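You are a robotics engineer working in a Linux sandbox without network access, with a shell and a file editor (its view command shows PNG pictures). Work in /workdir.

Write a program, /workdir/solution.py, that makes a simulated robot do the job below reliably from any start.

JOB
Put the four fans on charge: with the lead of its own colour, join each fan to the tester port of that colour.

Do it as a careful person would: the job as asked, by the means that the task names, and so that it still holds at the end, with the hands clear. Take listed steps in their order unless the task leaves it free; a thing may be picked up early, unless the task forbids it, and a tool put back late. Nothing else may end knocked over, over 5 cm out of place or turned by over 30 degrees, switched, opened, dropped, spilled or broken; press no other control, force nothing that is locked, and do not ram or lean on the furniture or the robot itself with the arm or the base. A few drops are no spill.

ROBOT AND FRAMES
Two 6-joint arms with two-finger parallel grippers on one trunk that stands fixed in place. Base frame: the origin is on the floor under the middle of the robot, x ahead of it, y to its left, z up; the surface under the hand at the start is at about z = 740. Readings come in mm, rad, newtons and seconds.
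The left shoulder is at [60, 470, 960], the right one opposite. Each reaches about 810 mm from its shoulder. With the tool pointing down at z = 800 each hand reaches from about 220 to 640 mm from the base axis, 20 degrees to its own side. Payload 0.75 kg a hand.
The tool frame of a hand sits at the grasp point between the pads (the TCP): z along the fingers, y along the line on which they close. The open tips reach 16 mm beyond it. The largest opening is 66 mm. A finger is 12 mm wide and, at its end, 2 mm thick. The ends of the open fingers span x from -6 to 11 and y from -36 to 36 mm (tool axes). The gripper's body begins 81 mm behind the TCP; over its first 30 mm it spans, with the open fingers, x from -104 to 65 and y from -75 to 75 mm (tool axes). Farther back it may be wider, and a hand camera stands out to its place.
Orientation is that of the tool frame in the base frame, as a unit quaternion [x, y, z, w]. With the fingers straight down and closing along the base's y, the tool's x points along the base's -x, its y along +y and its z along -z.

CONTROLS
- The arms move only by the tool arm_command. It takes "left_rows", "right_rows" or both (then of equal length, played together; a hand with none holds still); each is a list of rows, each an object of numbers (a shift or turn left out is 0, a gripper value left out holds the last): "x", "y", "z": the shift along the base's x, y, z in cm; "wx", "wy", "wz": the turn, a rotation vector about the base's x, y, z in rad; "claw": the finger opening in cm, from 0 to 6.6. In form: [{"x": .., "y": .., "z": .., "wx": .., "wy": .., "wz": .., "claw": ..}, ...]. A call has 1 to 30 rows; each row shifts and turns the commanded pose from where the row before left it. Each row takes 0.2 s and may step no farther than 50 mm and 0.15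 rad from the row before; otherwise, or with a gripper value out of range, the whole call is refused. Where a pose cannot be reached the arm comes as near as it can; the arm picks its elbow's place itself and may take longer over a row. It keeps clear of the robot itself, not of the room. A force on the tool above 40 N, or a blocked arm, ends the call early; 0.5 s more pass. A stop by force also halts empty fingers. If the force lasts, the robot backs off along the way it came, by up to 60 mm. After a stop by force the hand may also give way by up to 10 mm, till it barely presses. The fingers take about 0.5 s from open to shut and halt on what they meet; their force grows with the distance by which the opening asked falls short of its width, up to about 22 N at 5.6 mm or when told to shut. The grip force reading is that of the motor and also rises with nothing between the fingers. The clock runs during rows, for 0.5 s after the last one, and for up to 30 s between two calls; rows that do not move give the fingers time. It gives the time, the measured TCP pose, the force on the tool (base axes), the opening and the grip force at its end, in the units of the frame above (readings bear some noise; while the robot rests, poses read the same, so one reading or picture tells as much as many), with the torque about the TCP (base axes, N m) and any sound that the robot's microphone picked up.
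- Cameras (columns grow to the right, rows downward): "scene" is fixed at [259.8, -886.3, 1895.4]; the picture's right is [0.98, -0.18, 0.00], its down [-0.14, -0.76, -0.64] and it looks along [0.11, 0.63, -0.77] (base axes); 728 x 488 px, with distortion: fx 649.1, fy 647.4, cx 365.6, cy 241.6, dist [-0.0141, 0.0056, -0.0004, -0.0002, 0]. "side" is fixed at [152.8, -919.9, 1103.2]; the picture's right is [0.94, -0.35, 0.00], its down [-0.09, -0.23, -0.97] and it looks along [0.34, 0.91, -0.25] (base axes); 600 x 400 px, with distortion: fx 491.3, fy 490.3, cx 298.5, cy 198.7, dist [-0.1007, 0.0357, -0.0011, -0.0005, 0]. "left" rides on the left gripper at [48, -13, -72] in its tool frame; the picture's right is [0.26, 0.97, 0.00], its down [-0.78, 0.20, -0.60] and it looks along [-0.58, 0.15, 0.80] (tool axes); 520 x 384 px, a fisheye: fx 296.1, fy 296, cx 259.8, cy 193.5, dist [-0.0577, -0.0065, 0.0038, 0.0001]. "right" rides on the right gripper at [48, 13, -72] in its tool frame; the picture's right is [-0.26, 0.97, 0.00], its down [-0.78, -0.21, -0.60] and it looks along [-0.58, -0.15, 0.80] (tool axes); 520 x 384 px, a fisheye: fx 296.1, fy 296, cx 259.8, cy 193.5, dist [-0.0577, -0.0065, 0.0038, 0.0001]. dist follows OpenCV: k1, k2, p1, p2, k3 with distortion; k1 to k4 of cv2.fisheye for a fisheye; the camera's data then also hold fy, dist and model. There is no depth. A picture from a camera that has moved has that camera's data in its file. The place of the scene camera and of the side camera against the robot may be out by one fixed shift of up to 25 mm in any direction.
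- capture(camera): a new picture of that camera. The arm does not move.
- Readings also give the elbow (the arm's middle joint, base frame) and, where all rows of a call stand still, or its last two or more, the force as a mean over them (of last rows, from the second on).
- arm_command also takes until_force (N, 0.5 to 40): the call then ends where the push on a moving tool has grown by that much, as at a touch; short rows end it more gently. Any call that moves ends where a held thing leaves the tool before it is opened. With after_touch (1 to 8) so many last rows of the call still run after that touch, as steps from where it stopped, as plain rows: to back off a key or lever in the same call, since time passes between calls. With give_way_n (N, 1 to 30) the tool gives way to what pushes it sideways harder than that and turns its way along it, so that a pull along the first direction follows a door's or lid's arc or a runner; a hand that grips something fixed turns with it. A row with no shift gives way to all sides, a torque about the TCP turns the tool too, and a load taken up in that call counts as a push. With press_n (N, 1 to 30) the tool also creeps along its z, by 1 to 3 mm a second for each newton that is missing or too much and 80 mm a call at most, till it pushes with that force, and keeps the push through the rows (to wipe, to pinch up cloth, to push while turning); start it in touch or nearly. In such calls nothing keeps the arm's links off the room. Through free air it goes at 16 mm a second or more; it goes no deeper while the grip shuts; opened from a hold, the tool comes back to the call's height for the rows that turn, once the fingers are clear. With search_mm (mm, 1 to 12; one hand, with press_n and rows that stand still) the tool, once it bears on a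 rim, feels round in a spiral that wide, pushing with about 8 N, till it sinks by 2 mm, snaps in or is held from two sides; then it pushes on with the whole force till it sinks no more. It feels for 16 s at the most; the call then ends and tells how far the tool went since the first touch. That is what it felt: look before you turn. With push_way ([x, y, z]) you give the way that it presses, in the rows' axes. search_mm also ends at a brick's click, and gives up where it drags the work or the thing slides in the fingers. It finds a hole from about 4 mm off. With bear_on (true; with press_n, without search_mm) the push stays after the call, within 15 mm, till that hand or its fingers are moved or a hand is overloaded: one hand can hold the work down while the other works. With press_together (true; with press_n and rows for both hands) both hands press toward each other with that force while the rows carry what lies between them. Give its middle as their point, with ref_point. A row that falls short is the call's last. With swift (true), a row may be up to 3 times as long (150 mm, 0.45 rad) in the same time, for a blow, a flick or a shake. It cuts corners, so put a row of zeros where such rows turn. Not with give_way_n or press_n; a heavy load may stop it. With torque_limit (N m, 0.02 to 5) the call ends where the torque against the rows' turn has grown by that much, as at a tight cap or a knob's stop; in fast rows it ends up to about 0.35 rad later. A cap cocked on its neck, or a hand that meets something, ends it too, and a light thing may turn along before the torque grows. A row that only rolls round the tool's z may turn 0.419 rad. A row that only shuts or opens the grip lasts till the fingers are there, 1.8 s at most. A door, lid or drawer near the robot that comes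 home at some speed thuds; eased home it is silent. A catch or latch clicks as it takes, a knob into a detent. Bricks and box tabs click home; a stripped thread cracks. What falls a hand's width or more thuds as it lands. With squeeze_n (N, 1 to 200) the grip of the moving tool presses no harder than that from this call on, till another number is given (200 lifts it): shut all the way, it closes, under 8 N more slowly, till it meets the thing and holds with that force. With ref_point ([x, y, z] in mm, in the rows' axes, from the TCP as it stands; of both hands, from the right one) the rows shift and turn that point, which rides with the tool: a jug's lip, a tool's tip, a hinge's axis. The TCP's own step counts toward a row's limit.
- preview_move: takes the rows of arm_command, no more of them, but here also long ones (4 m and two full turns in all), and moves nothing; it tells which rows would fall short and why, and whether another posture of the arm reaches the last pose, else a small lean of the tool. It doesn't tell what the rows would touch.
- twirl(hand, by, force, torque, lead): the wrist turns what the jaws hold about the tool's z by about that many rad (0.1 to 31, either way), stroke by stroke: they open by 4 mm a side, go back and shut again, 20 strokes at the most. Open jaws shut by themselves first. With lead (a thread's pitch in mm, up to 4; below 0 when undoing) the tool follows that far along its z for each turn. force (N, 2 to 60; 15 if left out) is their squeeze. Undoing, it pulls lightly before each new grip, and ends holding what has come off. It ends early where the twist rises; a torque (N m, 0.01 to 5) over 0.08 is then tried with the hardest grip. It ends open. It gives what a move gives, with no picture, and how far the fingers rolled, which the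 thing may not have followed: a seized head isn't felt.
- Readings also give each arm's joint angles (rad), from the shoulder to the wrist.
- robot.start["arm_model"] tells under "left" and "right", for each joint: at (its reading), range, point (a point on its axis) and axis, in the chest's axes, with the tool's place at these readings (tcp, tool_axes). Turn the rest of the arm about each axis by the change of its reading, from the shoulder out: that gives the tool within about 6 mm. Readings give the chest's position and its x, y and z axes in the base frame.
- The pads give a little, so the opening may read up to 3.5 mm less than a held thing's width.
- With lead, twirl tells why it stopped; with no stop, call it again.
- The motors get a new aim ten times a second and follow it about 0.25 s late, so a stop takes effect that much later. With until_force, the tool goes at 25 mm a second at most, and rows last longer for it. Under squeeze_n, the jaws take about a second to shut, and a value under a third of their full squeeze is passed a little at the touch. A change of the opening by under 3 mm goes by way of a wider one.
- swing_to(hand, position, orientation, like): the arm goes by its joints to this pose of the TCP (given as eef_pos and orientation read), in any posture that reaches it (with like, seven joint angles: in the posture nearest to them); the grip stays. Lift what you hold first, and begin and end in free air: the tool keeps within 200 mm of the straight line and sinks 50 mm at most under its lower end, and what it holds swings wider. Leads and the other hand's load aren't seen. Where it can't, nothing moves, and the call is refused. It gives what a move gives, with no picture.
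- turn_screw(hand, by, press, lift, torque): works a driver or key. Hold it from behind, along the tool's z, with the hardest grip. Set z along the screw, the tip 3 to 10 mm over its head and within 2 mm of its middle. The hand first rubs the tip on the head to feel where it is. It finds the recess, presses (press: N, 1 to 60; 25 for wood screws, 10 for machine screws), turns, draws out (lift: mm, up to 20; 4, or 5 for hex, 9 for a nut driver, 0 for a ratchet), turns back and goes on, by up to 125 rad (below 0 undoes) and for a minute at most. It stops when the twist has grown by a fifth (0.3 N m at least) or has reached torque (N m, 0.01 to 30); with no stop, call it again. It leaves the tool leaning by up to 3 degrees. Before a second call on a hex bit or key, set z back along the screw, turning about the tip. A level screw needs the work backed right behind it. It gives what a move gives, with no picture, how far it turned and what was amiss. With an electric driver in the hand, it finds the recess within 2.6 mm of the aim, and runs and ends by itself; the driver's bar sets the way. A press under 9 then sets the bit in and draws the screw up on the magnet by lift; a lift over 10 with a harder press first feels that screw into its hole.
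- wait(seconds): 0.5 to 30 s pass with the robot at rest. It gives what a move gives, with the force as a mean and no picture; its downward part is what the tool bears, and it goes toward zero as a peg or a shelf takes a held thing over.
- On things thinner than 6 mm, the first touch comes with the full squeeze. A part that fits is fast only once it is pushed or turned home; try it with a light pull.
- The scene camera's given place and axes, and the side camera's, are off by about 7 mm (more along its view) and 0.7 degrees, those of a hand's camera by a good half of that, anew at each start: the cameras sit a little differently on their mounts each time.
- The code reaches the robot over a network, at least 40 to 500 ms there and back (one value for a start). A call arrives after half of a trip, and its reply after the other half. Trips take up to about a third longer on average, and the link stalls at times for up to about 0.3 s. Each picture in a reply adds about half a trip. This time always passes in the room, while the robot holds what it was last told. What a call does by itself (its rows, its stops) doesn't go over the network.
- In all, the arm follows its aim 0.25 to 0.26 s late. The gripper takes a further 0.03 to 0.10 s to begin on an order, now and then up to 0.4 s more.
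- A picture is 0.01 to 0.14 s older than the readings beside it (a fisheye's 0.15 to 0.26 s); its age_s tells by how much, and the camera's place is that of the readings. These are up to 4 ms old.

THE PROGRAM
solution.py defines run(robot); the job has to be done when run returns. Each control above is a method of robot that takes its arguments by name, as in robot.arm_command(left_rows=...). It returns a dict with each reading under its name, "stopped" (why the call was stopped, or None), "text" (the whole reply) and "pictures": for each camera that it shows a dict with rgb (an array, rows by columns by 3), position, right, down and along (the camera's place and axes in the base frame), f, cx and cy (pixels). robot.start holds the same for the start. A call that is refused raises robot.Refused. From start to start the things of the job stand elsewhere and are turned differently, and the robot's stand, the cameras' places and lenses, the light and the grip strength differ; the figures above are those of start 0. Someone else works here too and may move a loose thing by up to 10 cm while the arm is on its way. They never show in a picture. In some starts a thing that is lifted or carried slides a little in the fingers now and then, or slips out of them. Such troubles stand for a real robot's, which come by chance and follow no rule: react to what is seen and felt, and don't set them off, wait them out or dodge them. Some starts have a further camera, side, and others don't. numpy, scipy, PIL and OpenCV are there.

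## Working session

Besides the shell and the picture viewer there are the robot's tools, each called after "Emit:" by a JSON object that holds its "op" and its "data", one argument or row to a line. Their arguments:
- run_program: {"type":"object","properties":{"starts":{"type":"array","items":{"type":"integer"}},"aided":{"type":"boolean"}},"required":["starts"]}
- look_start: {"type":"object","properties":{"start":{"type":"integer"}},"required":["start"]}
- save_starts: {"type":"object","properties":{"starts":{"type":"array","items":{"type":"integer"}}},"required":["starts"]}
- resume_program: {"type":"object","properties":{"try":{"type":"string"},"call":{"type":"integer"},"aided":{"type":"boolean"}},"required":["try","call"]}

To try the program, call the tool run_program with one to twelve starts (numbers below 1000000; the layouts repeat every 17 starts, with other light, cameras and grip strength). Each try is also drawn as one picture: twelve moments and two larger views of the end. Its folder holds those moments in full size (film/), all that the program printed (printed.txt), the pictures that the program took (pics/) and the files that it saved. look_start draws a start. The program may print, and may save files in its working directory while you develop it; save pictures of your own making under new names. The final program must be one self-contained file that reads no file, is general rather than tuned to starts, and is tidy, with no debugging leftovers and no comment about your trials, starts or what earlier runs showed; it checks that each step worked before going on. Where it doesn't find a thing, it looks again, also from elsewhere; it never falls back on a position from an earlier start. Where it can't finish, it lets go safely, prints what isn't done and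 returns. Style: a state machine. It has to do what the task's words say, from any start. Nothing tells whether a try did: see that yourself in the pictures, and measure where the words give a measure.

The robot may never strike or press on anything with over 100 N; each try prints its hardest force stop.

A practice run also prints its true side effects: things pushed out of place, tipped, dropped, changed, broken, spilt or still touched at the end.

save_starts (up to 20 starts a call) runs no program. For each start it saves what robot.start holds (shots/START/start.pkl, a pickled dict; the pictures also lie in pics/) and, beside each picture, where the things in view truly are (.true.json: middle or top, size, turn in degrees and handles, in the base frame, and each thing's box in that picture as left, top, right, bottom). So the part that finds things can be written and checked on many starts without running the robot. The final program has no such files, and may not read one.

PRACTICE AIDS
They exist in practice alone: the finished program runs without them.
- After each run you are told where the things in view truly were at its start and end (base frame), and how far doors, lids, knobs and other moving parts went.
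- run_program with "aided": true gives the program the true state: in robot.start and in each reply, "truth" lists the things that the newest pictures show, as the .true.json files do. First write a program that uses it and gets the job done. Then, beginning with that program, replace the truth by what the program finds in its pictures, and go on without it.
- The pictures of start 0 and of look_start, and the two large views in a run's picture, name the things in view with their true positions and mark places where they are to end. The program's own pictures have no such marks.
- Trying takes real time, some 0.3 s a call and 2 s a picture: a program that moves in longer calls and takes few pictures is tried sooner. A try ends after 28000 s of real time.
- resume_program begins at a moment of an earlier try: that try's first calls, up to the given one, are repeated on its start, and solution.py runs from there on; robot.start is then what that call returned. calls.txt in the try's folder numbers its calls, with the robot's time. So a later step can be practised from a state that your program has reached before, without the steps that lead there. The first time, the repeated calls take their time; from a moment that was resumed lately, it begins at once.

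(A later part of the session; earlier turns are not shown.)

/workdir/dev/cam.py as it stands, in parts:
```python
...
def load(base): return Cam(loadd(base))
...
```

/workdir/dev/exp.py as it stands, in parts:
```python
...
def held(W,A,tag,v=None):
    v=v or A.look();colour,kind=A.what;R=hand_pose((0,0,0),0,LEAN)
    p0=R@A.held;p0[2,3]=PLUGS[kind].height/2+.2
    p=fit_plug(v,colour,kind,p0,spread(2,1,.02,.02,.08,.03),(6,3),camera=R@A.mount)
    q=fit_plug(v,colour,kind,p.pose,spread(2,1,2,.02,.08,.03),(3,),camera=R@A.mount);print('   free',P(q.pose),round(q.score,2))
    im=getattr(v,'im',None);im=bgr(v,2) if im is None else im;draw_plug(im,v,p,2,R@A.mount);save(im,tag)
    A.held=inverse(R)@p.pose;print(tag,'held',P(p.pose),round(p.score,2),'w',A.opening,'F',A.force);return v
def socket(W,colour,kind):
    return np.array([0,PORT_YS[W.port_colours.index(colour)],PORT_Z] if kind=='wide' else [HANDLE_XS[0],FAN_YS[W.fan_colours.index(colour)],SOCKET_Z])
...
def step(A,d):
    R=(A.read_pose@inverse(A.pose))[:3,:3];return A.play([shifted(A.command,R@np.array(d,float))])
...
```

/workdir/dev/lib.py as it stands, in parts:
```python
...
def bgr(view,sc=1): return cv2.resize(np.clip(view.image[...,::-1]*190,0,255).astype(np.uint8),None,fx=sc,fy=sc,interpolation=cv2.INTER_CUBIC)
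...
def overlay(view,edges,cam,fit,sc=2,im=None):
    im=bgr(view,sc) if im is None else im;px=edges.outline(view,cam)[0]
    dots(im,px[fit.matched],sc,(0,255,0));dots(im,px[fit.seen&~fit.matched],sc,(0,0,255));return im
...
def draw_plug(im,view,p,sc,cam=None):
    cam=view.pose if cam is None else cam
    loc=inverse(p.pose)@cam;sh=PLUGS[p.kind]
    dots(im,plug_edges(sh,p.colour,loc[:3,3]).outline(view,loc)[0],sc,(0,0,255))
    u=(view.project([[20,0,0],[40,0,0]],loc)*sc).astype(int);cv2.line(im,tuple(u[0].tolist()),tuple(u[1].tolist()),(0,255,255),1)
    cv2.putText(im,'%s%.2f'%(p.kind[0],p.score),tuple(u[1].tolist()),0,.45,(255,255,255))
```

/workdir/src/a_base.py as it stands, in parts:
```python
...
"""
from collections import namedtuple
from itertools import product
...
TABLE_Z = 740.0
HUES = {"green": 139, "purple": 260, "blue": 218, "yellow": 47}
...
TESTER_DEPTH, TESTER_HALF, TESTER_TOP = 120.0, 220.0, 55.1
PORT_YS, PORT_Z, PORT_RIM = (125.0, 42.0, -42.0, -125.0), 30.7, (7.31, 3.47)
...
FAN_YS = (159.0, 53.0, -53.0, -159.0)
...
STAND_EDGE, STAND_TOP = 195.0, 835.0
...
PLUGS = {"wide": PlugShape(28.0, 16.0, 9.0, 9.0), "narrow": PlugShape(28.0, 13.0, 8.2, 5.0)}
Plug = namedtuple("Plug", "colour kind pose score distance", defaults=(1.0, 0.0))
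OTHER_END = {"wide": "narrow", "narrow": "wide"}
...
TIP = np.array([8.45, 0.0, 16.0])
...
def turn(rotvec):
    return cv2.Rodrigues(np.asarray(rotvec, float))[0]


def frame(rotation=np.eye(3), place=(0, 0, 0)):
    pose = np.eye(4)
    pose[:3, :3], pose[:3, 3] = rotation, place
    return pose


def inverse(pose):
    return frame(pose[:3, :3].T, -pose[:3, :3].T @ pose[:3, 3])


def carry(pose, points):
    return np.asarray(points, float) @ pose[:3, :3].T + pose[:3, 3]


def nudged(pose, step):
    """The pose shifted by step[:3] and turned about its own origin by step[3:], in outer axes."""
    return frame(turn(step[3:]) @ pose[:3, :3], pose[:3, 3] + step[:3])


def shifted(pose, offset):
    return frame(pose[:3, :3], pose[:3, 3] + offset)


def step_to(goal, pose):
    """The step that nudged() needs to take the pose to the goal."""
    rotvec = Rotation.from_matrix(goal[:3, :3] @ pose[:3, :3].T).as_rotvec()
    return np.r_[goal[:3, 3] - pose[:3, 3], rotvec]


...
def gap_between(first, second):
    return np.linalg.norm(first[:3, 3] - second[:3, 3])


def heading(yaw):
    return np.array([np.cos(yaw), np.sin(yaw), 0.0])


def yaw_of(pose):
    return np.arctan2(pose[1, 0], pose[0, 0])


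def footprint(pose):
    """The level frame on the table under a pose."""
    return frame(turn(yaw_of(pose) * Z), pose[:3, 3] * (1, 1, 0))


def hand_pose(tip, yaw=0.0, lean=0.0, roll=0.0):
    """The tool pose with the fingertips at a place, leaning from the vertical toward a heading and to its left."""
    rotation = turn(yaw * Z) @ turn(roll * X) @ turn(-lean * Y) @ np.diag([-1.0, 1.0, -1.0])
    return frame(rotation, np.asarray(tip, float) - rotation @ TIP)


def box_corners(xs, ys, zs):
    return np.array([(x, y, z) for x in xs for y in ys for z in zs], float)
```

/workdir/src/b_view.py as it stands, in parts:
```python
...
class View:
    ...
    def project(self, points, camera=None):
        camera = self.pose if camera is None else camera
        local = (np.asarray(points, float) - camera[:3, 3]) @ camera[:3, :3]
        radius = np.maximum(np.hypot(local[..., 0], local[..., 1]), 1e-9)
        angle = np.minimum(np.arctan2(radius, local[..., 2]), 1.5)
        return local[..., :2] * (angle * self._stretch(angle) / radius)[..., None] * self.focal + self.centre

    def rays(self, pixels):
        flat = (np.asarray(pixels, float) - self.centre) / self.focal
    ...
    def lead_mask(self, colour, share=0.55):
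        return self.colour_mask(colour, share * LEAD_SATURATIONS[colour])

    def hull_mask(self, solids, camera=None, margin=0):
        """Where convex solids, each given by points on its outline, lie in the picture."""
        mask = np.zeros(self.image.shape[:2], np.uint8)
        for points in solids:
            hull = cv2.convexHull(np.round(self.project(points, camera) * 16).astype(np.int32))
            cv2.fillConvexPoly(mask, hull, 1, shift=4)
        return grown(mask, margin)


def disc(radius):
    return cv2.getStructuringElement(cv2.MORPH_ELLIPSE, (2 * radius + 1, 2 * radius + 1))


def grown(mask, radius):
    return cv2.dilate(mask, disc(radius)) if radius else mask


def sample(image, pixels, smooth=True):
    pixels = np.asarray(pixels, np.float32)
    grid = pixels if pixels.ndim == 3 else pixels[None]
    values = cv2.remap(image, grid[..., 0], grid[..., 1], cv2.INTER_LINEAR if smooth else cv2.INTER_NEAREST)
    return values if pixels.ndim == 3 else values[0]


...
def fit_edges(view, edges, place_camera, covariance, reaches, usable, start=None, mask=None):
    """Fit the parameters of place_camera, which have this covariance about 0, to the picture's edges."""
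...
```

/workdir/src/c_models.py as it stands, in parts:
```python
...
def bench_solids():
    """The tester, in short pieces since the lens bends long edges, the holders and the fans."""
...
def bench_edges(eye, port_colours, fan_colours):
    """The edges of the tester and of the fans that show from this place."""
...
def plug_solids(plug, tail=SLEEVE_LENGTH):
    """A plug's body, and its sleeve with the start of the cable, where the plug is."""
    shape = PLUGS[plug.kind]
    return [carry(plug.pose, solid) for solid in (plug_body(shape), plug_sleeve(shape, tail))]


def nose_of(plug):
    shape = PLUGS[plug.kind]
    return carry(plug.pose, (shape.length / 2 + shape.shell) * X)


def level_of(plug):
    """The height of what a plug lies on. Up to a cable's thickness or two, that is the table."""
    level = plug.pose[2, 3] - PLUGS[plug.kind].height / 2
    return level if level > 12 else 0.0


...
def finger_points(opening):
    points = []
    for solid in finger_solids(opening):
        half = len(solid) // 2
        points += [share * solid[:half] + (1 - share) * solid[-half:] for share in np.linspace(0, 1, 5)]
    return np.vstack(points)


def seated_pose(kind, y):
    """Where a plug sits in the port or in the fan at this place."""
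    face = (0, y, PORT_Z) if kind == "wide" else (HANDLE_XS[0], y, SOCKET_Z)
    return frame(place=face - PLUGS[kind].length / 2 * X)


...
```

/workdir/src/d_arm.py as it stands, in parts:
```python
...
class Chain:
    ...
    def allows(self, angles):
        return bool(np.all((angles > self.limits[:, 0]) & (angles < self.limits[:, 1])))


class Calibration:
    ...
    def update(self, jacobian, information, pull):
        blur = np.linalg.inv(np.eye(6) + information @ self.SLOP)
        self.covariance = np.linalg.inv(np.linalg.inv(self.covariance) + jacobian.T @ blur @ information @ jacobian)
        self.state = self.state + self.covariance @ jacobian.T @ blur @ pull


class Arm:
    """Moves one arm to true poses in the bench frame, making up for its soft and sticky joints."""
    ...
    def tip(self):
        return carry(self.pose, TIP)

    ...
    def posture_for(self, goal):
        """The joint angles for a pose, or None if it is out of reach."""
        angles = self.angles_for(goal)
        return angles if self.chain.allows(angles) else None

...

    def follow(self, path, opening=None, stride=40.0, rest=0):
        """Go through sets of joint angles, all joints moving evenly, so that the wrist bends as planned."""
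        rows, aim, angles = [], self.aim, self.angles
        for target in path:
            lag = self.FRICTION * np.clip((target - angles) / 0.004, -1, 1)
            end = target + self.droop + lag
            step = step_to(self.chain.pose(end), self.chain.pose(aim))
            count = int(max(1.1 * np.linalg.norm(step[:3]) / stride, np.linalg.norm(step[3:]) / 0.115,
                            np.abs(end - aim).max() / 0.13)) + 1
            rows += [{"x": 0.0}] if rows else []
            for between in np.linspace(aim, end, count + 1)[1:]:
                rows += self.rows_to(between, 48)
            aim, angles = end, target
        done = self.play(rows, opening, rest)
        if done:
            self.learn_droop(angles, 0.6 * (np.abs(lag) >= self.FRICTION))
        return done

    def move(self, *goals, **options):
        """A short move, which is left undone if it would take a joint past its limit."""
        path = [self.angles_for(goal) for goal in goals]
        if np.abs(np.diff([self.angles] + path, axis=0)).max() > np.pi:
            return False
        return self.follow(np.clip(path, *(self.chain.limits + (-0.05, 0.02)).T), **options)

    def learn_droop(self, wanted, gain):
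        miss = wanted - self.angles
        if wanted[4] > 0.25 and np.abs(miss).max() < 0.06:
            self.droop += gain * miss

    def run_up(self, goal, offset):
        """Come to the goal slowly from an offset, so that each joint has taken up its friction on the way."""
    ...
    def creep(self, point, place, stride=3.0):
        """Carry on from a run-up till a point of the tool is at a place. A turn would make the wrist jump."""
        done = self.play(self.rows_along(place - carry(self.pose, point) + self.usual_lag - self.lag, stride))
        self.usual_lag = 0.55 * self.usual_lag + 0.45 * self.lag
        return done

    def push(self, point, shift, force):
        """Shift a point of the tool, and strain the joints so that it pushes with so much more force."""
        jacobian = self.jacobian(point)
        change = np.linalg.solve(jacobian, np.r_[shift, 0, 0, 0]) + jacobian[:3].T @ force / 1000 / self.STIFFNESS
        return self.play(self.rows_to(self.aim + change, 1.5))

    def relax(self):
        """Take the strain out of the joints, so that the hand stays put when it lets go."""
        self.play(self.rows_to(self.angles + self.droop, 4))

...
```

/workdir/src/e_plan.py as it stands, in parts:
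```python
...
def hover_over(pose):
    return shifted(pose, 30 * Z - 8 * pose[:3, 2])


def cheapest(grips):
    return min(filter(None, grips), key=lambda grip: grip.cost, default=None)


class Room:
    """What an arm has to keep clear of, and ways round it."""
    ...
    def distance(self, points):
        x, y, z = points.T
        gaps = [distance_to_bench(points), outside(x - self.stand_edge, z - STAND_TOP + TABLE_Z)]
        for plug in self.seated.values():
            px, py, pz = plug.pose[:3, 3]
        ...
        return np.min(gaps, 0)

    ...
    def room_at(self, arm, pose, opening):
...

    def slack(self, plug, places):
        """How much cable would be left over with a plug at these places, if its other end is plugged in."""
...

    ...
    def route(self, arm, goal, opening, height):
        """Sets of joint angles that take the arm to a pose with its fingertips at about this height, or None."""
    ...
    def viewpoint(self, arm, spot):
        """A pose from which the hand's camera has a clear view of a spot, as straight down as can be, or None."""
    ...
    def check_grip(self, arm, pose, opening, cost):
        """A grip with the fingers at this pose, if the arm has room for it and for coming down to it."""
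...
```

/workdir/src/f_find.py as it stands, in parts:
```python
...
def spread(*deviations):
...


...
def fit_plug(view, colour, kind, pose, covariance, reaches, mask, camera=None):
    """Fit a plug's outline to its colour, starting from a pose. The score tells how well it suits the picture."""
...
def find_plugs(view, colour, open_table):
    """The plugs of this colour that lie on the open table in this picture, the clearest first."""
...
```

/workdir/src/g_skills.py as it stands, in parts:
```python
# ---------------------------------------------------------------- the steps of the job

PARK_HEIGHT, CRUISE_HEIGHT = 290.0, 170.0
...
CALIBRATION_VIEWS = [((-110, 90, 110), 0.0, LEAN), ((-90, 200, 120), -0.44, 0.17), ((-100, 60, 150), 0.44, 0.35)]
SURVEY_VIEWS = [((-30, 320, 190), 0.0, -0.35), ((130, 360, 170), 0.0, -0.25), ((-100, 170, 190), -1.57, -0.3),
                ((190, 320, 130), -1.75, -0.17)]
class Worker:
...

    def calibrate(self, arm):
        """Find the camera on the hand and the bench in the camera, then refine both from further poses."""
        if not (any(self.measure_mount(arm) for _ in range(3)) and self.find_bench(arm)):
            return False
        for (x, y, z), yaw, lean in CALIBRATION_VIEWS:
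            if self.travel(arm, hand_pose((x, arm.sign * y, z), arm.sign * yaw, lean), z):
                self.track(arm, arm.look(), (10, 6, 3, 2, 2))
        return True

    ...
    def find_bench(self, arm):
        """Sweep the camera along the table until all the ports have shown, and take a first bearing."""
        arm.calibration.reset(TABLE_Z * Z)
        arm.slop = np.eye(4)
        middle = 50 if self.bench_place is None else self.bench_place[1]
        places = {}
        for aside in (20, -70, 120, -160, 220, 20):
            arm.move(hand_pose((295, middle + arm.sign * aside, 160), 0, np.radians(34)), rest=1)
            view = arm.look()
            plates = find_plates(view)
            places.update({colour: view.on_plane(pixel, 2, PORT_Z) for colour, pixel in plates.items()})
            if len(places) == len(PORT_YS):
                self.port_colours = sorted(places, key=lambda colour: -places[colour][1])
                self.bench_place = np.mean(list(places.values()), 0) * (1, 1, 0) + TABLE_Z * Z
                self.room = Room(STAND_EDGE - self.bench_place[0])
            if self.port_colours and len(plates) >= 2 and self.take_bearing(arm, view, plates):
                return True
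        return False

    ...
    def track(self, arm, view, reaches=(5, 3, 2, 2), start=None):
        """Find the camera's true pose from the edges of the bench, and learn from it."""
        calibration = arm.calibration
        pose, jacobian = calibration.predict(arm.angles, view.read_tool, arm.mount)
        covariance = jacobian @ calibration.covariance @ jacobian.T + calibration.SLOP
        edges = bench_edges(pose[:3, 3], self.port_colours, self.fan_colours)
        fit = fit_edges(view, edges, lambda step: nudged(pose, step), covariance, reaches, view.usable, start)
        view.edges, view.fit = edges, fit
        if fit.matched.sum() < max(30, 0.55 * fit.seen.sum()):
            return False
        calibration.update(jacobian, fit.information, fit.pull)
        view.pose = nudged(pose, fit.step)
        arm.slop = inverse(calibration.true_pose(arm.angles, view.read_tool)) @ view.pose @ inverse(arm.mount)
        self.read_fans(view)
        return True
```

```bash
cd /workdir && python - <<'E'
def sub(f,a,b,n=1):
    s=open(f).read();assert a in s,(f,a);open(f,'w').write(s.replace(a,b) if n==0 else s.replace(a,b,n))
sub('src/b_view.py','''        mask = np.zeros(self.image.shape[:2], np.uint8)
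        for points in solids:
            hull = cv2.convexHull(np.round(self.project(points, camera) * 16).astype(np.int32))
            cv2.fillConvexPoly(mask, hull, 1, shift=4)
''','''        camera = self.pose if camera is None else camera
        mask = np.zeros(self.image.shape[:2], np.uint8)
        for points in solids:
            if ((points - camera[:3, 3]) @ camera[:3, 2]).max() > 0:
                hull = cv2.convexHull(np.round(self.project(points, camera) * 16).astype(np.int32))
                cv2.fillConvexPoly(mask, hull, 1, shift=4)
''')
sub('src/d_arm.py','def follow(self, path, opening=None, stride=40.0, rest=0):','def follow(self, path, opening=None, stride=40.0, rest=0, touching=False):')
sub('src/d_arm.py','''        if done:
            self.learn_droop(angles, 0.6''','''        if done and not touching:
            self.learn_droop(angles, 0.6''')
s=open('src/g_skills.py').read()
head=s[:s.index('SURVEY_VIEWS')]
cal=s[s.index('    def calibrate(self, arm):'):]
cal=cal.replace('''                self.room = Room(STAND_EDGE - self.bench_place[0])
''','''                self.room = Room(STAND_EDGE - self.bench_place[0])
''').replace('''        fit = fit_edges(view, edges, lambda step: nudged(pose, step), covariance, reaches, view.usable, start)
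''','''        fit = fit_edges(view, edges, lambda step: nudged(pose, step), covariance, reaches, self.past_plugs(arm, view), start)
''')
open('src/g_skills.py','w').write(head.replace('the steps of the job','getting about and taking bearings')+'''

class Surveyor:
    """Moves the arms about and finds out where the bench stands."""

    def __init__(self, robot):
        self.robot = robot
        self.arms = {side: Arm(robot, side) for side in ("left", "right")}
        self.bench_place, self.room = None, None
        self.port_colours, self.fan_colours = None, [None] * len(FAN_YS)

    def parking_pose(self, arm):
        return arm.calibration.bench @ hand_pose((300, arm.sign * 420, TABLE_Z + PARK_HEIGHT))

    def clear_start(self, arm):
        """Rise above the fans, wherever they stand, and go to the arm's own side."""
        raised = shifted(arm.pose, max(0, PARK_HEIGHT - arm.tip[2]) * Z)
        arm.move(raised, self.parking_pose(arm))

    def park(self, arm):
        goal = self.parking_pose(arm)
        return gap_between(arm.pose, goal) < 70 or any(self.go(arm, goal, CRUISE_HEIGHT, 66) for _ in range(3))

    def travel(self, arm, goal, height=CRUISE_HEIGHT, opening=None):
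        """Go to a pose by a free way, with the other arm parked. Tells whether the arm got there."""
        parked = all(self.park(other) for other in self.arms.values() if other is not arm)
        return parked and self.go(arm, goal, height, opening)

    def go(self, arm, goal, height, opening):
        arm.slop = np.eye(4)
        path = self.room.route(arm, goal, max(arm.opening, opening or 0), height)
        return path is not None and arm.follow(path, opening, stride=30 if arm.held else 40, rest=1)

'''+cal+'''
    def past_plugs(self, arm, view):
        """The part of a picture that no plug in a socket or in the fingers hides."""
        plugs = list(self.room.seated.values())
        if arm.held:
            plugs.append(arm.held._replace(pose=view.pose @ inverse(arm.mount) @ arm.held.pose))
        return view.usable & (1 - view.hull_mask([solid for plug in plugs for solid in plug_solids(plug, 35)], margin=3))

    def seat_of(self, colour, kind):
        """The pose of a plug in its socket."""
        ys, colours = (PORT_YS, self.port_colours) if kind == "wide" else (FAN_YS, self.fan_colours)
        return seated_pose(kind, ys[colours.index(colour)])

    def fan_shift(self, arm, view, colour):
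        """How far a fan's socket is from its usual place: the fan stands loose in its holder."""
        edges = bench_edges(view.pose[:3, 3], self.port_colours, [c if c == colour else None for c in self.fan_colours])
        edges.items = [item for item in edges.items if item[-1].split()[0] in ("handle", "socket", "head")]
        seat = self.seat_of(colour, "narrow")
        fit = fit_edges(view, edges.done(), lambda step: seat @ inverse(nudged(seat, step)) @ view.pose,
                        spread(1.5, 1.5, 0.5, 0.02, 0.03, 0.03), (6, 4, 2, 2), self.past_plugs(arm, view))
        view.fan = edges, fit, seat @ inverse(nudged(seat, fit.step)) @ view.pose
        mouth = PLUGS["narrow"].length / 2 * X
        return carry(nudged(seat, fit.step), mouth) - carry(seat, mouth)
''')
open('src/f_find.py','a').write('''

def fit_held_plug(view, held, mount):
    """The plug in the fingers as this picture shows it. Its height in them changes only if it has clearly slid."""
    camera = inverse(held.pose) @ mount
    mask = view.lead_mask(held.colour, 0.7)

    def fit(start, play, reaches):
        return fit_plug(view, held.colour, held.kind, start, spread(3, 0.7, play, 0.02, 0.1, 0.03), reaches, mask, camera)

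    best = fit(np.eye(4), 2.5, (9, 5, 3))
    if best.score < 0.6:
        starts = [frame(turn(pitch * Y), (x, 0, z)) for x, z, pitch in product((-7, 0, 7), (-5, 0, 5), (-0.35, 0, 0.35))]
        best = max([best] + [fit(start, 2.5, (9, 5, 3)) for start in starts], key=lambda plug: plug.score)
    view.free = best
    if abs(best.pose[2, 3]) < 1.3:
        best = fit(shifted(best.pose, -best.pose[2, 3] * Z), 0.02, (5, 3))
    return best._replace(pose=held.pose @ best.pose)


class TableMap:
    """What the hand cameras have shown of the table: where the plugs lie and where each lead runs."""

    PITCH = 5.0
    SURE_DISTANCE = 180.0  # From farther off, the two ends of a lead can be mistaken for each other.

    def __init__(self, room):
        self.room = room
        xs, ys = np.arange(-230, 301, self.PITCH), np.arange(-600, 601, self.PITCH)
        self.cells = np.stack(np.meshgrid(xs, ys, [2.0]), -1)[:, :, 0]
        self.open = room.distance(self.cells.reshape(-1, 3)).reshape(len(ys), len(xs)) > 0
        self.unseen = self.open.copy()
        self.traces = {colour: np.zeros_like(self.open) for colour in HUES}
        self.plugs = []
        self.hints = {}

    def distances(self, place):
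        return np.linalg.norm(self.cells[..., :2] - place[:2], axis=-1)

    def cell_of(self, place):
        return np.unravel_index(self.distances(place).argmin(), self.open.shape)

    def note(self, view, usable):
        open_table = usable & (1 - view.hull_mask(bench_solids(), margin=2))
        eye, pixels = view.pose[:3, 3], view.project(self.cells)
        shown = sample(open_table, pixels, smooth=False) > 0
        shown &= np.linalg.norm(self.cells - eye, axis=-1) < min(420, 2.3 * eye[2])
        clear = cv2.erode(shown.astype(np.uint8), disc(5)) > 0
        self.unseen &= ~clear
        for colour in HUES:
            self.traces[colour][shown] = sample(grown(view.lead_mask(colour), 2), pixels, smooth=False)[shown]
            if any((colour, kind) not in self.room.seated for kind in PLUGS):
                found = find_plugs(view, colour, open_table)[:2]
                self.forget(lambda old: old.colour == colour and (
                    clear[self.cell_of(old.pose[:3, 3])] or any(gap_between(old.pose, new.pose) < 12 for new in found)))
                self.plugs = found + self.plugs

    def forget(self, stale):
        """Drop the sightings that are stale, and keep their places as hints for the next search."""
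        self.hints.update({plug[:2]: plug.pose[:3, 3] for plug in reversed(self.plugs) if stale(plug)})
        self.plugs = [plug for plug in self.plugs if not stale(plug)]

    def find(self, colour, kind):
        """The newest sighting of this plug, or else one that may have been taken for the lead's other end."""
        plugs = [plug for plug in self.plugs if plug.colour == colour]
        others = sum(plug.kind != kind for plug in plugs) + ((colour, OTHER_END[kind]) in self.room.seated)
        fitting = [plug for plug in plugs if plug.kind == kind or others > 1 and plug.distance > self.SURE_DISTANCE]
        return min(fitting, key=lambda plug: plug.kind != kind, default=None)

    def likeliest(self, missing, start):
        """The unseen spot where these plugs are likeliest to be, or None. It counts as seen from now on."""
        weights = np.zeros(self.open.shape, np.float32)
        for colour, kind in missing:
            weight = 0.05 + (cv2.distanceTransform(1 - self.traces[colour].astype(np.uint8), cv2.DIST_L2, 3) < 14)
            if (colour, kind) in self.hints:
                weight = weight + 6 * np.exp(-0.5 * (self.distances(self.hints[colour, kind]) / 70) ** 2)
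            weights += weight * (self.room.slack(Plug(colour, kind, None), self.cells) > -90)
        weights = cv2.GaussianBlur(weights * self.unseen, (0, 0), 12) * self.unseen / (400 + self.distances(start))
        if weights.max() <= 0:
            return None
        spot = self.cells.reshape(-1, 3)[weights.argmax()]
        self.unseen &= self.distances(spot) > 45
        return spot

    def free_radius(self, plug):
        """How far each cell is from other leads, from other plugs and from the edge of the open table."""
        taken = ~self.open | np.any([trace for colour, trace in self.traces.items() if colour != plug.colour], 0)
        for other in self.plugs:
            taken |= self.distances(other.pose[:3, 3]) < 20
        return self.PITCH * cv2.distanceTransform(np.pad(1 - taken.astype(np.uint8), 1), cv2.DIST_L2, 5)[1:-1, 1:-1]

    def neighbours(self, plug):
        return [other for other in self.plugs if gap_between(other.pose, plug.pose) > 9]

    def hems_in(self, plug, opening):
        """Whether another plug lies where the fingers have to come down."""
        beside = np.linspace(PLUGS[plug.kind].width / 2, opening / 2 + 2, 4)
        points = carry(plug.pose, box_corners((-9, -3, 3), np.r_[-beside, beside], [0]))
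        return any((np.abs(carry(inverse(other.pose), points)) < (21, PLUGS[other.kind].width / 2, 9)).all(1).any()
                   for other in self.neighbours(plug))
''')
E
cat > src/h_hands.py <<'E'
# ---------------------------------------------------------------- handling the plugs

SQUEEZE = 0.9  # By so much the opening reads less than the width of a held plug.
CARRY_HEIGHTS = {"wide": 70.0, "narrow": CRUISE_HEIGHT}
CARRIER = hand_pose((0, 0, 0), 0, LEAN)


class Worker(Surveyor):
    """The things that a hand can do with a plug. Each tells whether it worked."""

    map = None

    def look(self, arm):
        view = arm.look()
        self.map.note(view, self.past_plugs(arm, view))

    def look_at(self, spot):
        for arm in sorted(self.arms.values(), key=lambda arm: np.linalg.norm(arm.shoulder - spot)):
            pose = self.room.viewpoint(arm, spot)
            if pose is not None and self.travel(arm, pose, opening=66):
                return self.look(arm)

    def search(self, wanted, looks):
        """Look at the likeliest places until these plugs have all shown."""
        self.map.unseen = self.map.open.copy()
        spot = min((arm.tip for arm in self.arms.values()), key=lambda tip: tip[2])
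        for _ in range(looks):
            spot = self.map.likeliest([key for key in wanted if not self.map.find(*key)], spot)
            if spot is None:
                break
            self.look_at(spot)

    def arms_for(self, colour, kind):
        """The arms that reach this plug's socket."""
        pose = shifted(CARRIER, self.seat_of(colour, kind)[:3, 3] + (GRIP_AHEAD, 0, -PLUGS[kind].height / 2))
        return [arm for arm in self.arms.values() if all(arm.posture_for(shifted(pose, x * X)) is not None for x in (-65, 6))]

    def plugging_grip(self, plug):
        return cheapest(self.room.plugging_grip(arm, plug) for arm in self.arms_for(*plug[:2]))

    def any_grip(self, plug, opening):
        return cheapest(self.room.any_grip(arm, plug, opening) for arm in self.arms.values()
                        if np.linalg.norm(plug.pose[:3, 3] - arm.shoulder) < 800)

    def straddle(self, grip, plug):
        """Bring the open fingers down on both sides of a plug. Gives the plug as it then shows, or None."""
        arm, goal = grip.arm, grip.pose
        wanted = carry(inverse(footprint(plug.pose)) @ grip.pose, TIP)
        sink = 0 if level_of(plug) > TESTER_TOP + 10 else 2.5
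        for _ in range(3):
            if not arm.move(shifted(goal, 12 * Z), shifted(goal, -sink * Z), stride=14, touching=True):
                return None
            view = arm.look()
            plug = fit_plug(view, *plug[:3], spread(3, 3, 1.2, 0.03, 0.05, 0.1), (14, 8, 4), view.lead_mask(plug.colour))
            view.plug = plug
            if plug.score < 0.4:
                return None
            miss = carry(inverse(footprint(plug.pose)), arm.tip) - wanted
            if abs(miss[0]) < 5 and abs(miss[1]) < (grip.opening - PLUGS[plug.kind].width) / 2 - 1.5 and miss[2] < 3.5:
                return plug
            goal = shifted(goal, -footprint(plug.pose)[:3, :3] @ (miss * (0.8, 0.8, 0.5)))
            arm.move(shifted(arm.pose, 12 * Z), touching=True)
        return None

    def grasp(self, arm, plug):
        """Shut the fingers on the plug between them and lift it. Its width tells that it is the right one."""
        arm.grip(0, rest=3)
        if abs(arm.opening + SQUEEZE - PLUGS[plug.kind].width) > 1.4:
            return False
        across = arm.pose[:3, 1] * np.sign(arm.pose[:3, 1] @ plug.pose[:3, 1])
        place = plug.pose[:3, 3] - across * ((plug.pose[:3, 3] - arm.tip) @ across)
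        place[2] = carry(arm.pose, finger_points(arm.opening))[:, 2].min() + PLUGS[plug.kind].height / 2 + 0.2
        pose = frame(turn(np.arctan2(-across[0], across[1]) * Z), place)
        arm.held = plug._replace(pose=inverse(arm.pose) @ pose)
        self.map.forget(lambda other: gap_between(other.pose, plug.pose) < 9)
        arm.move(hover_over(arm.pose), stride=15)
        return self.still_holds(arm)

    def still_holds(self, arm):
        """Whether the fingers have anything between them. If not, the plug is to be sought below them."""
        if arm.held and arm.opening < 2:
            self.map.hints[arm.held[:2]] = arm.tip
            self.let_go(arm, 30)
        return arm.held is not None

    def let_go(self, arm, opening):
        """Open the fingers and draw them off. The lead's other end may have been dragged along meanwhile."""
        if arm.held:
            colour, arm.held = arm.held.colour, None
            self.map.forget(lambda plug: plug.colour == colour)
        arm.grip(opening)
        arm.move(hover_over(arm.pose), stride=20)

    def holds_well(self, arm, view):
        """Whether this picture shows the plug sitting in the fingers so that it can be plugged in."""
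        plug = view.held = fit_held_plug(view, arm.held, arm.mount)
        if plug.score > 0.45:
            arm.held = plug
        x, _, z, _, pitch, _ = step_to(CARRIER @ arm.held.pose, np.eye(4))
        whole = abs(arm.opening + SQUEEZE - PLUGS[plug.kind].width) < 1.4
        return whole and -11 < x < 7 and -1 < z < 11 and -0.22 < pitch < 0.33

    def plugging_pose(self, arm, place):
        """The tool pose with the held plug's nose at a place, and as straight as the room under the heads allows."""
        askew = step_to(CARRIER @ arm.held.pose, np.eye(4))[3:]
        rotation = turn(-np.clip(askew, (-0.04, -0.06, -0.05), (0.04, 0.2, 0.05))) @ CARRIER[:3, :3]
        return frame(rotation, place - rotation @ nose_of(arm.held))

    def mouth_of(self, plug):
        return carry(self.seat_of(*plug[:2]), PLUGS[plug.kind].length / 2 * X)

    def bring_to_socket(self, arm):
        return self.travel(arm, self.plugging_pose(arm, self.mouth_of(arm.held) - 52 * X), CARRY_HEIGHTS[arm.held.kind])

    def line_up(self, arm, offset):
        """Come up to the socket and measure where it is. Gives the place that the nose has to enter, or None."""
        mouth = self.mouth_of(arm.held) + offset
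        if not (arm.run_up(self.plugging_pose(arm, mouth - 22 * X), -30 * X) and arm.creep(nose_of(arm.held), mouth - 12 * X)):
            return None
        view = arm.look()
        if not (self.track(arm, view) and self.holds_well(arm, view)):
            return None
        return mouth + self.fan_shift(arm, view, arm.held.colour) if arm.held.kind == "narrow" else mouth

    def push_home(self, arm, mouth):
        """Creep into the socket and push ever harder till the plug snaps in; give up where it bears on the rim."""
        nose = nose_of(arm.held)
        arm.snapped = False
        if not all(arm.creep(nose, mouth + depth * X) for depth in (-6, -1.5, 3)):
            return False
        for count in range(10):
            depth = carry(arm.pose, nose)[0] - mouth[0]
            if arm.snapped or abs(arm.force[0]) > 28 or count >= 4 and depth < 2.6 or not arm.push(nose, X, 3 * X):
                break
        return arm.snapped

    def leave_in_socket(self, arm):
        plug = Plug(*arm.held[:2], self.seat_of(*arm.held[:2]))
        arm.relax()
        self.let_go(arm, 28)
        arm.move(shifted(arm.pose, (-30, 0, 40)))
        self.room.seated[plug[:2]] = plug

    def draw_out(self, arm):
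        """Take the held plug far out to the side and then high up, which draws the other end into the open."""
        side = np.sign(arm.tip[1])
        for place in ((110, side * 540, 70), (-30, side * 540, 430)):
            goals = [shifted(arm.pose, place - arm.tip), hand_pose(place, 0, LEAN), hand_pose(place)]
            goal = next((goal for goal in goals if arm.posture_for(goal) is not None), None)
            if goal is None or not self.travel(arm, goal, place[2]):
                return False
        return True

    def handy_place(self, grip, plug):
        """The hand's pose for laying a plug on a free spot close by where a good plugging grip can be had."""
        cells, free = self.map.cells[::5, ::5].reshape(-1, 3), self.map.free_radius(plug)[::5, ::5].ravel()
        costs = np.linalg.norm(cells - plug.pose[:3, 3], axis=1) / 150 + np.maximum(0, 50 - free) / 12
        costs += np.maximum(0, 15 - self.room.slack(plug, cells)) + 99 * (np.abs(cells[:, 1]) > 480)
        hand = inverse(shifted(footprint(plug.pose), level_of(plug) * Z)) @ grip.pose
        shape, yaw, inserters = PLUGS[plug.kind], yaw_of(plug.pose), self.arms_for(*plug[:2])
        choices = product(np.flatnonzero((costs < 9) & (free > 15)), np.arange(-8, 8) * np.pi / 8)
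        for cell, swing in sorted(choices, key=lambda choice: costs[choice[0]] + 0.8 * abs(choice[1])):
            pose = frame(turn((yaw + swing) * Z), cells[cell] * (1, 1, 0)) @ hand
            pickups = [hand_pose(cells[cell] + ahead * heading(yaw + swing), yaw + swing + skew, LEAN)
                       for ahead, skew in ((0, 0), (15, 0.3), (15, -0.3))]
            if (any(all(self.room.room_at(arm, pickup, shape.width + 17) > 14 for pickup in pickups) for arm in inserters)
                    and self.room.check_grip(grip.arm, pose, grip.opening, 0)):
                return pose
        return None

    def lay_down(self, arm, pose):
        if not self.travel(arm, hover_over(pose), CARRY_HEIGHTS["wide"]):
            return False
        arm.move(shifted(pose, 10 * Z), shifted(pose, Z), stride=14, touching=True)
        self.map.hints[arm.held[:2]] = arm.tip
        self.let_go(arm, 28)
        return True

    def drag(self, grip, plug):
        """Press on a plug with shut fingers and slide it to where it has more room."""
        arm, place = grip.arm, plug.pose[:3, 3]
        others = [other.pose[:3, 3] for other in self.map.neighbours(plug)]

        def worth(shift):
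            way = place + np.linspace(0.3, 1, 4)[:, None] * shift
            room = min(self.room.room_at(arm, shifted(grip.pose, share * shift), 0) for share in (0.35, 0.7, 1))
            if room < 4 or self.room.distance(way + 3 * Z).min() < 6 or self.room.slack(plug, way[-1]) < -30:
                return -np.inf
            apart = np.min([np.full(4, 45.0)] + [np.linalg.norm(way - other, axis=1) for other in others], 0)
            return min(room, 50) + min(self.room.distance(way[-1:])[0], 70) + apart.mean() + apart.min()

        shift = max((length * heading(yaw) for length in (90, 50) for yaw in np.arange(12) * np.pi / 6), key=worth)
        if np.isinf(worth(shift)):
            return False
        pressed = shifted(grip.pose, -9 * Z)
        done = (arm.move(shifted(grip.pose, 8 * Z), stride=14) and arm.move(pressed, stride=6, touching=True)
                and arm.move(shifted(pressed, shift), stride=12, touching=True))
        self.map.forget(lambda other: other.colour == plug.colour)
        self.map.hints[plug[:2]] = arm.tip
        arm.move(hover_over(arm.pose), stride=15, touching=True)
        return done
E
cat > src/i_job.py <<'E'
# ---------------------------------------------------------------- the state machine

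MOST_SETBACKS = 10
NOSE_OFFSETS = [(0, 0, 0), (0, 0, 0), (0, 0, 1.3), (0, 0, -1.3)]


class Job(Worker):
    """Each state is a method that does one step, checks it and gives the next state."""

    def __init__(self, robot):
        super().__init__(robot)
        self.order = [(colour, kind) for kind in PLUGS for colour in HUES]
        self.setbacks = Counter()
        self.key = self.plug = self.grip = self.purpose = None
        self.inspections = 0

    def setback(self, state, weight=1.0):
        """Go on with a state, unless the plug in hand has used up its tries."""
        self.setbacks[self.key] += weight
        return state if self.setbacks[self.key] < MOST_SETBACKS or self.grip and self.grip.arm.held else self.choose

    def prepare(self):
        for arm in self.arms.values():
            self.clear_start(arm)
        for arm in self.arms.values():
            if not any(self.calibrate(arm) for _ in range(2)):
                print("The %s hand's camera did not find the tester." % arm.side)
                return self.finish
            self.park(arm)
        if set(self.fan_colours) != set(HUES):
            print("The colours of the fans did not show.")
            return self.finish
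        return self.survey

    def survey(self):
        """Find the leads. The wide plugs go first, inner leads before outer; then the narrow ones, topmost first."""
        self.map = TableMap(self.room)
        self.search(self.order, 12)
        ys = {plug.colour: plug.pose[1, 3] for plug in self.map.plugs}
        colours = sorted(HUES, key=lambda colour: (ys.get(colour, 0) < 0, abs(ys.get(colour, np.inf))))
        self.order = [(colour, "wide") for colour in colours] + [(colour, "narrow") for colour in colours[::-1]]
        return self.choose

    def choose(self):
        left = [key for key in self.order if key not in self.room.seated and self.setbacks[key] < MOST_SETBACKS]
        if not left:
            return self.inspect
        self.key = min(left, key=lambda key: (key[1] == "narrow", self.setbacks[key] // 5))
        return self.find

    def find(self):
        """Look for the plug, and for the other end of its lead, by which it can be drawn out if it is hidden."""
        colour, kind = self.key
        ends = [(colour, end) for end in (kind, OTHER_END[kind]) if (colour, end) not in self.room.seated]
        self.search(ends[:1], 14)
        self.search(ends[1:], 3)
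        self.plug = next(filter(None, (self.sighting(*end) for end in ends)), None)
        return self.approach if self.plug else self.setback(self.choose, 3)

    def sighting(self, colour, kind):
        plug = self.map.find(colour, kind)
        return plug and plug._replace(kind=kind)

    def plan(self, plug):
        """The purpose and the grip: plug it in, else lay it elsewhere, else drag it into the open."""
        opening = PLUGS[plug.kind].width + 12
        if not self.map.hems_in(plug, opening):
            grip = plug[:2] == self.key and self.plugging_grip(plug)
            if grip and not self.map.hems_in(plug, grip.opening):
                return self.deliver, grip
            grip = self.any_grip(plug, opening)
            if grip:
                return self.relocate, grip
        return self.free, self.any_grip(plug, 0)

    def approach(self):
        """Hover over the plug and look at it closely. Someone may have moved it meanwhile."""
        expected = self.plug
        self.purpose, self.grip = self.plan(expected)
        if self.grip is None:
            mate = self.sighting(expected.colour, OTHER_END[expected.kind])
            self.plug = mate if expected[:2] == self.key else None
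            if self.plug is None:
                self.map.forget(lambda plug: plug.colour == expected.colour)
            return self.approach if self.plug else self.setback(self.choose, 3)
        arm = self.grip.arm
        if not self.travel(arm, hover_over(self.grip.pose), opening=self.grip.opening or 30):
            return self.setback(self.find)
        self.map.forget(lambda plug: gap_between(plug.pose, expected.pose) < 9)
        self.look(arm)
        self.plug = self.sighting(*expected[:2])
        if self.plug is None:
            return self.setback(self.find, 0.5)
        change = step_to(footprint(self.plug.pose), footprint(expected.pose))
        if np.linalg.norm(change[:3]) > 14 or abs(change[5]) > 0.2 or self.plan(self.plug)[0] != self.purpose:
            return self.setback(self.approach, 0.5)
        self.grip = self.grip._replace(pose=footprint(self.plug.pose) @ inverse(footprint(expected.pose)) @ self.grip.pose)
        return self.free if self.purpose == self.free else self.pick

    def free(self):
        self.grip.arm.grip(0)
        return self.setback(self.find, 0.5 if self.drag(self.grip, self.plug) else 2)

    def pick(self):
        arm = self.grip.arm
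        plug = self.straddle(self.grip, self.plug)
        if plug is None or not self.grasp(arm, plug):
            self.let_go(arm, self.grip.opening)
            self.map.forget(lambda other: other.colour == self.plug.colour)
            return self.setback(self.find)
        other_end = plug.colour, OTHER_END[plug.kind]
        mate = self.sighting(*other_end)
        if other_end not in self.room.seated and not (mate and (self.plugging_grip(mate) or self.any_grip(mate, 26))):
            self.draw_out(arm)
        return self.purpose if self.still_holds(arm) else self.setback(self.find, 0.5)

    def relocate(self):
        """Lay the plug where it can be taken afresh."""
        arm = self.grip.arm
        pose = self.handy_place(self.grip, self.plug)
        while self.still_holds(arm) and not any(goal is not None and self.lay_down(arm, goal) for goal in (pose, self.grip.pose)):
            if self.still_holds(arm):
                self.let_go(arm, 28)
        return self.setback(self.find, 0.5)

    def deliver(self):
        arm = self.grip.arm
        arrived = self.bring_to_socket(arm)
        if not self.still_holds(arm):
            return self.setback(self.find, 0.5)
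        return self.insert if arrived else self.setback(self.relocate)

    def insert(self):
        arm = self.grip.arm
        for offset in NOSE_OFFSETS:
            view = arm.look()
            self.track(arm, view)
            if not self.holds_well(arm, view):
                break
            mouth = self.line_up(arm, offset)
            if mouth is not None and self.push_home(arm, mouth):
                self.leave_in_socket(arm)
                return self.choose
            if not self.still_holds(arm):
                return self.setback(self.find, 0.5)
            arm.relax()
            arm.move(shifted(arm.pose, -40 * X), stride=8, rest=1)
        return self.setback(self.relocate)

    def inspect(self):
        for y in (110, -110):
            arm = self.arms["left" if y > 0 else "right"]
            for z, lean in ((150, LEAN), (200, 0.1)):
                if self.travel(arm, hand_pose((-70, y, z), 0, lean), 200, opening=66):
                    self.track(arm, arm.look())
        return self.finish

    def finish(self):
        for arm in self.arms.values():
            if self.room:
                self.park(arm)
        for colour, kind in self.order:
            if not self.room or (colour, kind) not in self.room.seated:
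                print("Not done: the %s plug of the %s lead is not in its socket." % (kind, colour))
        return None


def run(robot):
    state = Job(robot).prepare
    while state:
        state = state()
E
sed -i 's/^from collections import namedtuple/from collections import Counter, namedtuple/' src/a_base.py
cat > dev/harness.py <<'E'
"""dev runner: logs states, calls and pictures; pickles the job at every state."""
import sys;sys.path.insert(0,'/workdir/dev')
import lib
from lib import *
import os,time,traceback,copy
def P(p):
    e=Rotation.from_matrix(p[:3,:3]).as_euler('ZYX',degrees=True);return '%s ypr%s'%(p[:3,3].round(1),e.round(1))
def PP(p): return 'None' if p is None else '%s%s %s s%.2f d%d'%(p.colour[0],p.kind[0],P(p.pose),p.score,p.distance)
class Link:
    def __init__(s,robot,n0=0): s.r=robot;s.start=robot.start;s.Refused=robot.Refused;s.n=n0;s.last=robot.start;s.pic=None
    def __getattr__(s,n):
        if n.startswith('__'): raise AttributeError(n)
        def f(**k):
            r=getattr(s.r,n)(**k);s.n+=1
            if 'clock' in r:s.last=r
            if n=='capture':s.pic=r
            if r.get('stopped') or r.get('heard') or 'out of reach' in r.get('text',''):
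                print('   !call',s.n,'stopped',r.get('stopped'),'heard',r.get('heard'),'reach' if 'out of reach' in r['text'] else '')
            return r
        return f
VIEWS=[];STATE=['']
def flush():
    os.makedirs('dbg',exist_ok=True);os.makedirs('views',exist_ok=True)
    while VIEWS:
        v=VIEWS.pop(0);im=bgr(v,2)
        if hasattr(v,'edges'):overlay(v,v.edges,v.pose,v.fit,2,im)
        if hasattr(v,'fan'):overlay(v,v.fan[0],v.fan[2],v.fan[1],2,im)
        for p in getattr(v,'found',[])+([v.plug] if hasattr(v,'plug') else []):draw_plug(im,v,p,2)
        if hasattr(v,'held'):draw_plug(im,v,v.held,2,v.mount)
        cv2.imwrite('dbg/%04d_%s.jpg'%(v.n,v.tag),im,[1,85])
        pickle.dump({k:x for k,x in v.__dict__.items() if k not in('image','hsv','usable','edges','fan')}|{'usable':np.packbits(v.usable)},open('views/%04d_%s.pkl'%(v.n,v.tag),'wb'))
def wrap_(cls,name,after=None,before=None):
    f=getattr(cls,name)
    def g(*a,**k):
        if before:before(*a,**k)
        r=f(*a,**k)
        if after:after(r,*a,**k)
        return r
    g.__name__=name;setattr(cls,name,g)
def instrument():
    def looked(v,arm):
        flush();v.n=arm.robot.n;v.tag=STATE[0];v.mount=arm.mount;v.side=arm.side;v.pic=arm.robot.pic['pictures'][arm.side];v.white=arm.white;v.held0=arm.held;v.opening=arm.opening;v.truth=arm.robot.pic.get('truth');VIEWS.append(v)
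    wrap_(Arm,'look',looked)
    f=lib.find_plugs
    def fp(view,*a,**k):
        r=f(view,*a,**k);view.__dict__.setdefault('found',[]).extend(r);return r
    lib.find_plugs=fp
    wrap_(TableMap,'note',lambda r,m,v,*a:print('  look',v.n,'eye',v.pose[:3,3].round(),' | '.join('%s%s %d,%d,%d s%.2f'%(p.colour[0],p.kind[0],*p.pose[:2,3],np.degrees(yaw_of(p.pose)),p.score) for p in getattr(v,'found',[]))))
    wrap_(Worker,'look_at',before=lambda s,spot:print('  look_at',spot[:2]))
    wrap_(Surveyor,'go',lambda r,s,arm,goal,*a:(not r or gap_between(goal,arm.pose)>12) and print('  go',arm.side,r,'goal',carry(goal,TIP).round(),'miss',step_to(goal,arm.pose)[:3].round(),'q',arm.angles))
    wrap_(Surveyor,'track',lambda r,s,arm,v,*a:(not r or STATE[0]!='prepare') and print('  track',v.n,r,v.fit.matched.sum(),v.fit.seen.sum(),v.fit.step[:3]))
    wrap_(Surveyor,'fan_shift',lambda r,s,arm,v,c:print('  fan',r,v.fan[1].matched.sum(),v.fan[1].seen.sum()))
    wrap_(Worker,'straddle',lambda r,s,g,p:print('  straddle',PP(r),'tip',g.arm.tip,'rel',None if r is None else carry(inverse(footprint(r.pose)),g.arm.tip),'F',g.arm.force))
    wrap_(Worker,'grasp',lambda r,s,arm,p:print('  grasp',r,'w',arm.opening,arm.held and P(CARRIER@arm.held.pose)))
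    wrap_(Worker,'holds_well',lambda r,s,arm,v:print('  held',v.n,r,P(CARRIER@v.held.pose),'s%.2f'%v.held.score,'free z %.1f s%.2f'%(v.free.pose[2,3],v.free.score),'w',arm.opening))
    M=[None]
    def ph(s,arm,mouth):M[0]=mouth
    def done(r,s,arm,mouth):M[0]=None;print('  push_home',r,'held',arm.held[:2])
    wrap_(Worker,'push_home',done,ph)
    def st(tag):return lambda r,arm,pt,*a,**k:M[0] is not None and print('   ',tag,(carry(arm.pose,pt)-M[0]).round(1),'F',arm.force,'w',arm.opening)
    wrap_(Arm,'creep',st('creep'));wrap_(Arm,'push',st('push'))
    wrap_(Worker,'handy_place',lambda r,s,g,p:print('  handy',None if r is None else (carry(r,TIP).round(),np.degrees(yaw_of(r)+np.pi).round())))
    wrap_(Worker,'draw_out',lambda r,s,a:print('  draw_out',r,a.tip))
    wrap_(Worker,'drag',lambda r,s,g,p:print('  drag',r,'from',p.pose[:2,3],'to',g.arm.tip))
def dump(job,name):
    link=job.robot;job.robot=None
    for a in job.arms.values():a.robot=None;a.reply={k:v for k,v in a.reply.items() if k!='pictures'}
    pur=job.purpose;job.purpose=pur and pur.__name__
    pickle.dump((job,name),open('ck/%04d.pkl'%link.n,'wb'))
    job.robot=link;job.purpose=pur
    for a in job.arms.values():a.robot=link
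def main(robot,resume=None,limit=400,hook=None):
    out=sys.stdout;sys.stdout=open('out.txt','w',buffering=1);os.makedirs('ck',exist_ok=True);instrument();cv2.setNumThreads(1)
    if resume:
        d,n=resume;link=Link(robot,n);job,name=pickle.load(open(glob.glob('/workdir/runs/%03d_start%d'%d if isinstance(d,tuple) else '/workdir/runs/%03d_*'%d)[0]+'/ck/%04d.pkl'%n,'rb'))
        job.robot=link;job.purpose=job.purpose and getattr(job,job.purpose)
        for a in job.arms.values():a.robot=link
        state=getattr(job,name)
    else:
        link=Link(robot);job=Job(link);state=job.prepare
    try:
        for i in range(limit):
            if hook:state=hook(job,state)
            if not state:break
            name=STATE[0]=state.__name__;dump(job,name);t=time.process_time()
            print('== %s call %d t=%.0f'%(name,link.n,link.last['clock']),job.key,'sb %.1f'%job.setbacks[job.key],
                  ('%s %s %s c%.1f'%(PP(job.plug),job.purpose.__name__,job.grip.arm.side,job.grip.cost) if name in('pick','free') else PP(job.plug) if name=='approach' else ''))
            state=state()
            if time.process_time()-t>6:print('  cpu %.1f'%(time.process_time()-t))
    except Exception:
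        traceback.print_exc(file=sys.stdout);out.write(traceback.format_exc()[-400:])
    flush();n=len(job.room.seated) if job.room else -1
    print('END seated',n,'calls',link.n,'t',link.last['clock'],dict(job.setbacks));out.write('seated %d t=%.0f sb=%.1f\n'%(n,link.last['clock'],sum(job.setbacks.values())))
E
cat > solution.py <<'E'
import sys;sys.path.insert(0,'/workdir/dev')
import harness
def run(robot): harness.main(robot)
E
python -c "
import sys;sys.path.insert(0,'dev')
import harness;print('ok')"
```

```text
ok
```

Emit:
{"op": "run_program", "data": {
  "starts": [0,27]
}}

```text
start 0: the program ran to its end; ended at 773 s after 446 calls; force stops 13, the hardest at 51 N; side effects: none; picture: runs/026_start0/film.png
truly, at the start (base frame, mm): purple lead middle [317.0, 387.0, 742.0]; purple wide plug middle [434.0, 418.0, 744.0], turned -86.0 degrees; purple narrow plug middle [436.0, 370.0, 744.0], turned -86.0 degrees; green lead middle [428.0, 239.0, 742.0]; green wide plug middle [514.0, 325.0, 744.0], turned -56.0 degrees; green narrow plug middle [540.0, 285.0, 744.0], turned -56.0 degrees; yellow lead middle [291.0, -243.0, 742.0]; yellow wide plug middle [370.0, -151.0, 744.0], turned -52.0 degrees; yellow narrow plug middle [399.0, -190.0, 744.0], turned -52.0 degrees; blue lead middle [513.0, -358.0, 742.0]; blue wide plug middle [629.0, -392.0, 744.0], turned -118.0 degrees; blue narrow plug middle [606.0, -434.0, 744.0], turned -118.0 degrees; hand fan middle [555.0, 159.0, 898.0], turned -90.0 degrees; hand fan middle [555.0, 53.0, 898.0], turned -90.0 degrees; hand fan middle [555.0, -159.0, 898.0], turned -90.0 degrees; hand fan middle [555.0, -53.0, 898.0], turned -90.0 degrees
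truly, at the end (base frame, mm): purple lead middle [390.0, 152.0, 786.0]; purple wide plug middle [392.0, 294.0, 744.0], turned -4.0 degrees; purple narrow plug middle [511.0, 160.0, 870.0], turned -91.0 degrees; green lead middle [388.0, 79.0, 806.0]; green wide plug middle [447.0, 125.0, 770.0], turned -90.0 degrees; green narrow plug middle [511.0, 52.0, 871.0], turned -88.0 degrees; yellow lead middle [382.0, -54.0, 803.0]; yellow wide plug middle [446.0, -125.0, 771.0], turned -91.0 degrees; yellow narrow plug middle [511.0, -52.0, 870.0], turned -90.0 degrees; blue lead middle [389.0, -139.0, 786.0]; blue wide plug middle [446.0, -42.0, 771.0], turned -90.0 degrees; blue narrow plug middle [511.0, -159.0, 871.0], turned -90.0 degrees; hand fan middle [555.0, -159.0, 898.0], turned -90.0 degrees; hand fan middle [555.0, 159.0, 898.0], turned -90.0 degrees
seated 7 t=773 sb=15.0

start 27: the program ran to its end; ended at 908 s after 437 calls; force stops 13, the hardest at 49 N; side effects: none; picture: runs/026_start27/film.png
truly, at the start (base frame, mm): purple lead middle [421.0, 393.0, 742.0]; purple wide plug middle [533.0, 441.0, 744.0], turned -78.0 degrees; purple narrow plug middle [542.0, 394.0, 744.0], turned -78.0 degrees; green lead middle [274.0, 260.0, 742.0]; green wide plug middle [394.0, 282.0, 744.0], turned -91.0 degrees; green narrow plug middle [392.0, 234.0, 744.0], turned -91.0 degrees; yellow lead middle [485.0, -332.0, 742.0]; yellow wide plug middle [589.0, -269.0, 744.0], turned -70.0 degrees; yellow narrow plug middle [604.0, -314.0, 744.0], turned -70.0 degrees; blue lead middle [371.0, -432.0, 742.0]; blue wide plug middle [482.0, -383.0, 744.0], turned -77.0 degrees; blue narrow plug middle [492.0, -430.0, 744.0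], turned -77.0 degrees; hand fan middle [555.0, -159.0, 898.0], turned -90.0 degrees; hand fan middle [555.0, -53.0, 898.0], turned -90.0 degrees; hand fan middle [555.0, 53.0, 898.0], turned -90.0 degrees; hand fan middle [555.0, 159.0, 898.0], turned -90.0 degrees
truly, at the end (base frame, mm): purple lead middle [393.0, 140.0, 793.0]; purple wide plug middle [448.0, 42.0, 771.0], turned -90.0 degrees; purple narrow plug middle [512.0, 159.0, 871.0], turned 90.0 degrees; green lead middle [397.0, 125.0, 778.0]; green wide plug middle [416.0, 299.0, 744.0], turned -17.0 degrees; green narrow plug middle [511.0, 54.0, 871.0], turned -90.0 degrees; yellow lead middle [381.0, -59.0, 804.0]; yellow wide plug middle [448.0, -125.0, 771.0], turned -90.0 degrees; yellow narrow plug middle [512.0, -53.0, 871.0], turned -92.0 degrees; blue lead middle [385.0, -137.0, 789.0]; blue wide plug middle [446.0, -42.0, 771.0], turned -90.0 degrees; blue narrow plug middle [512.0, -159.0, 871.0], turned -90.0 degrees; hand fan middle [555.0, -159.0, 898.0], turned -90.0 degrees; hand fan middle [555.0, 159.0, 898.0], turned -90.0 degrees; hand fan middle [556.0, -53.0, 898.0], turned -91.0 degrees
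seated 7 t=908 sb=14.5
```

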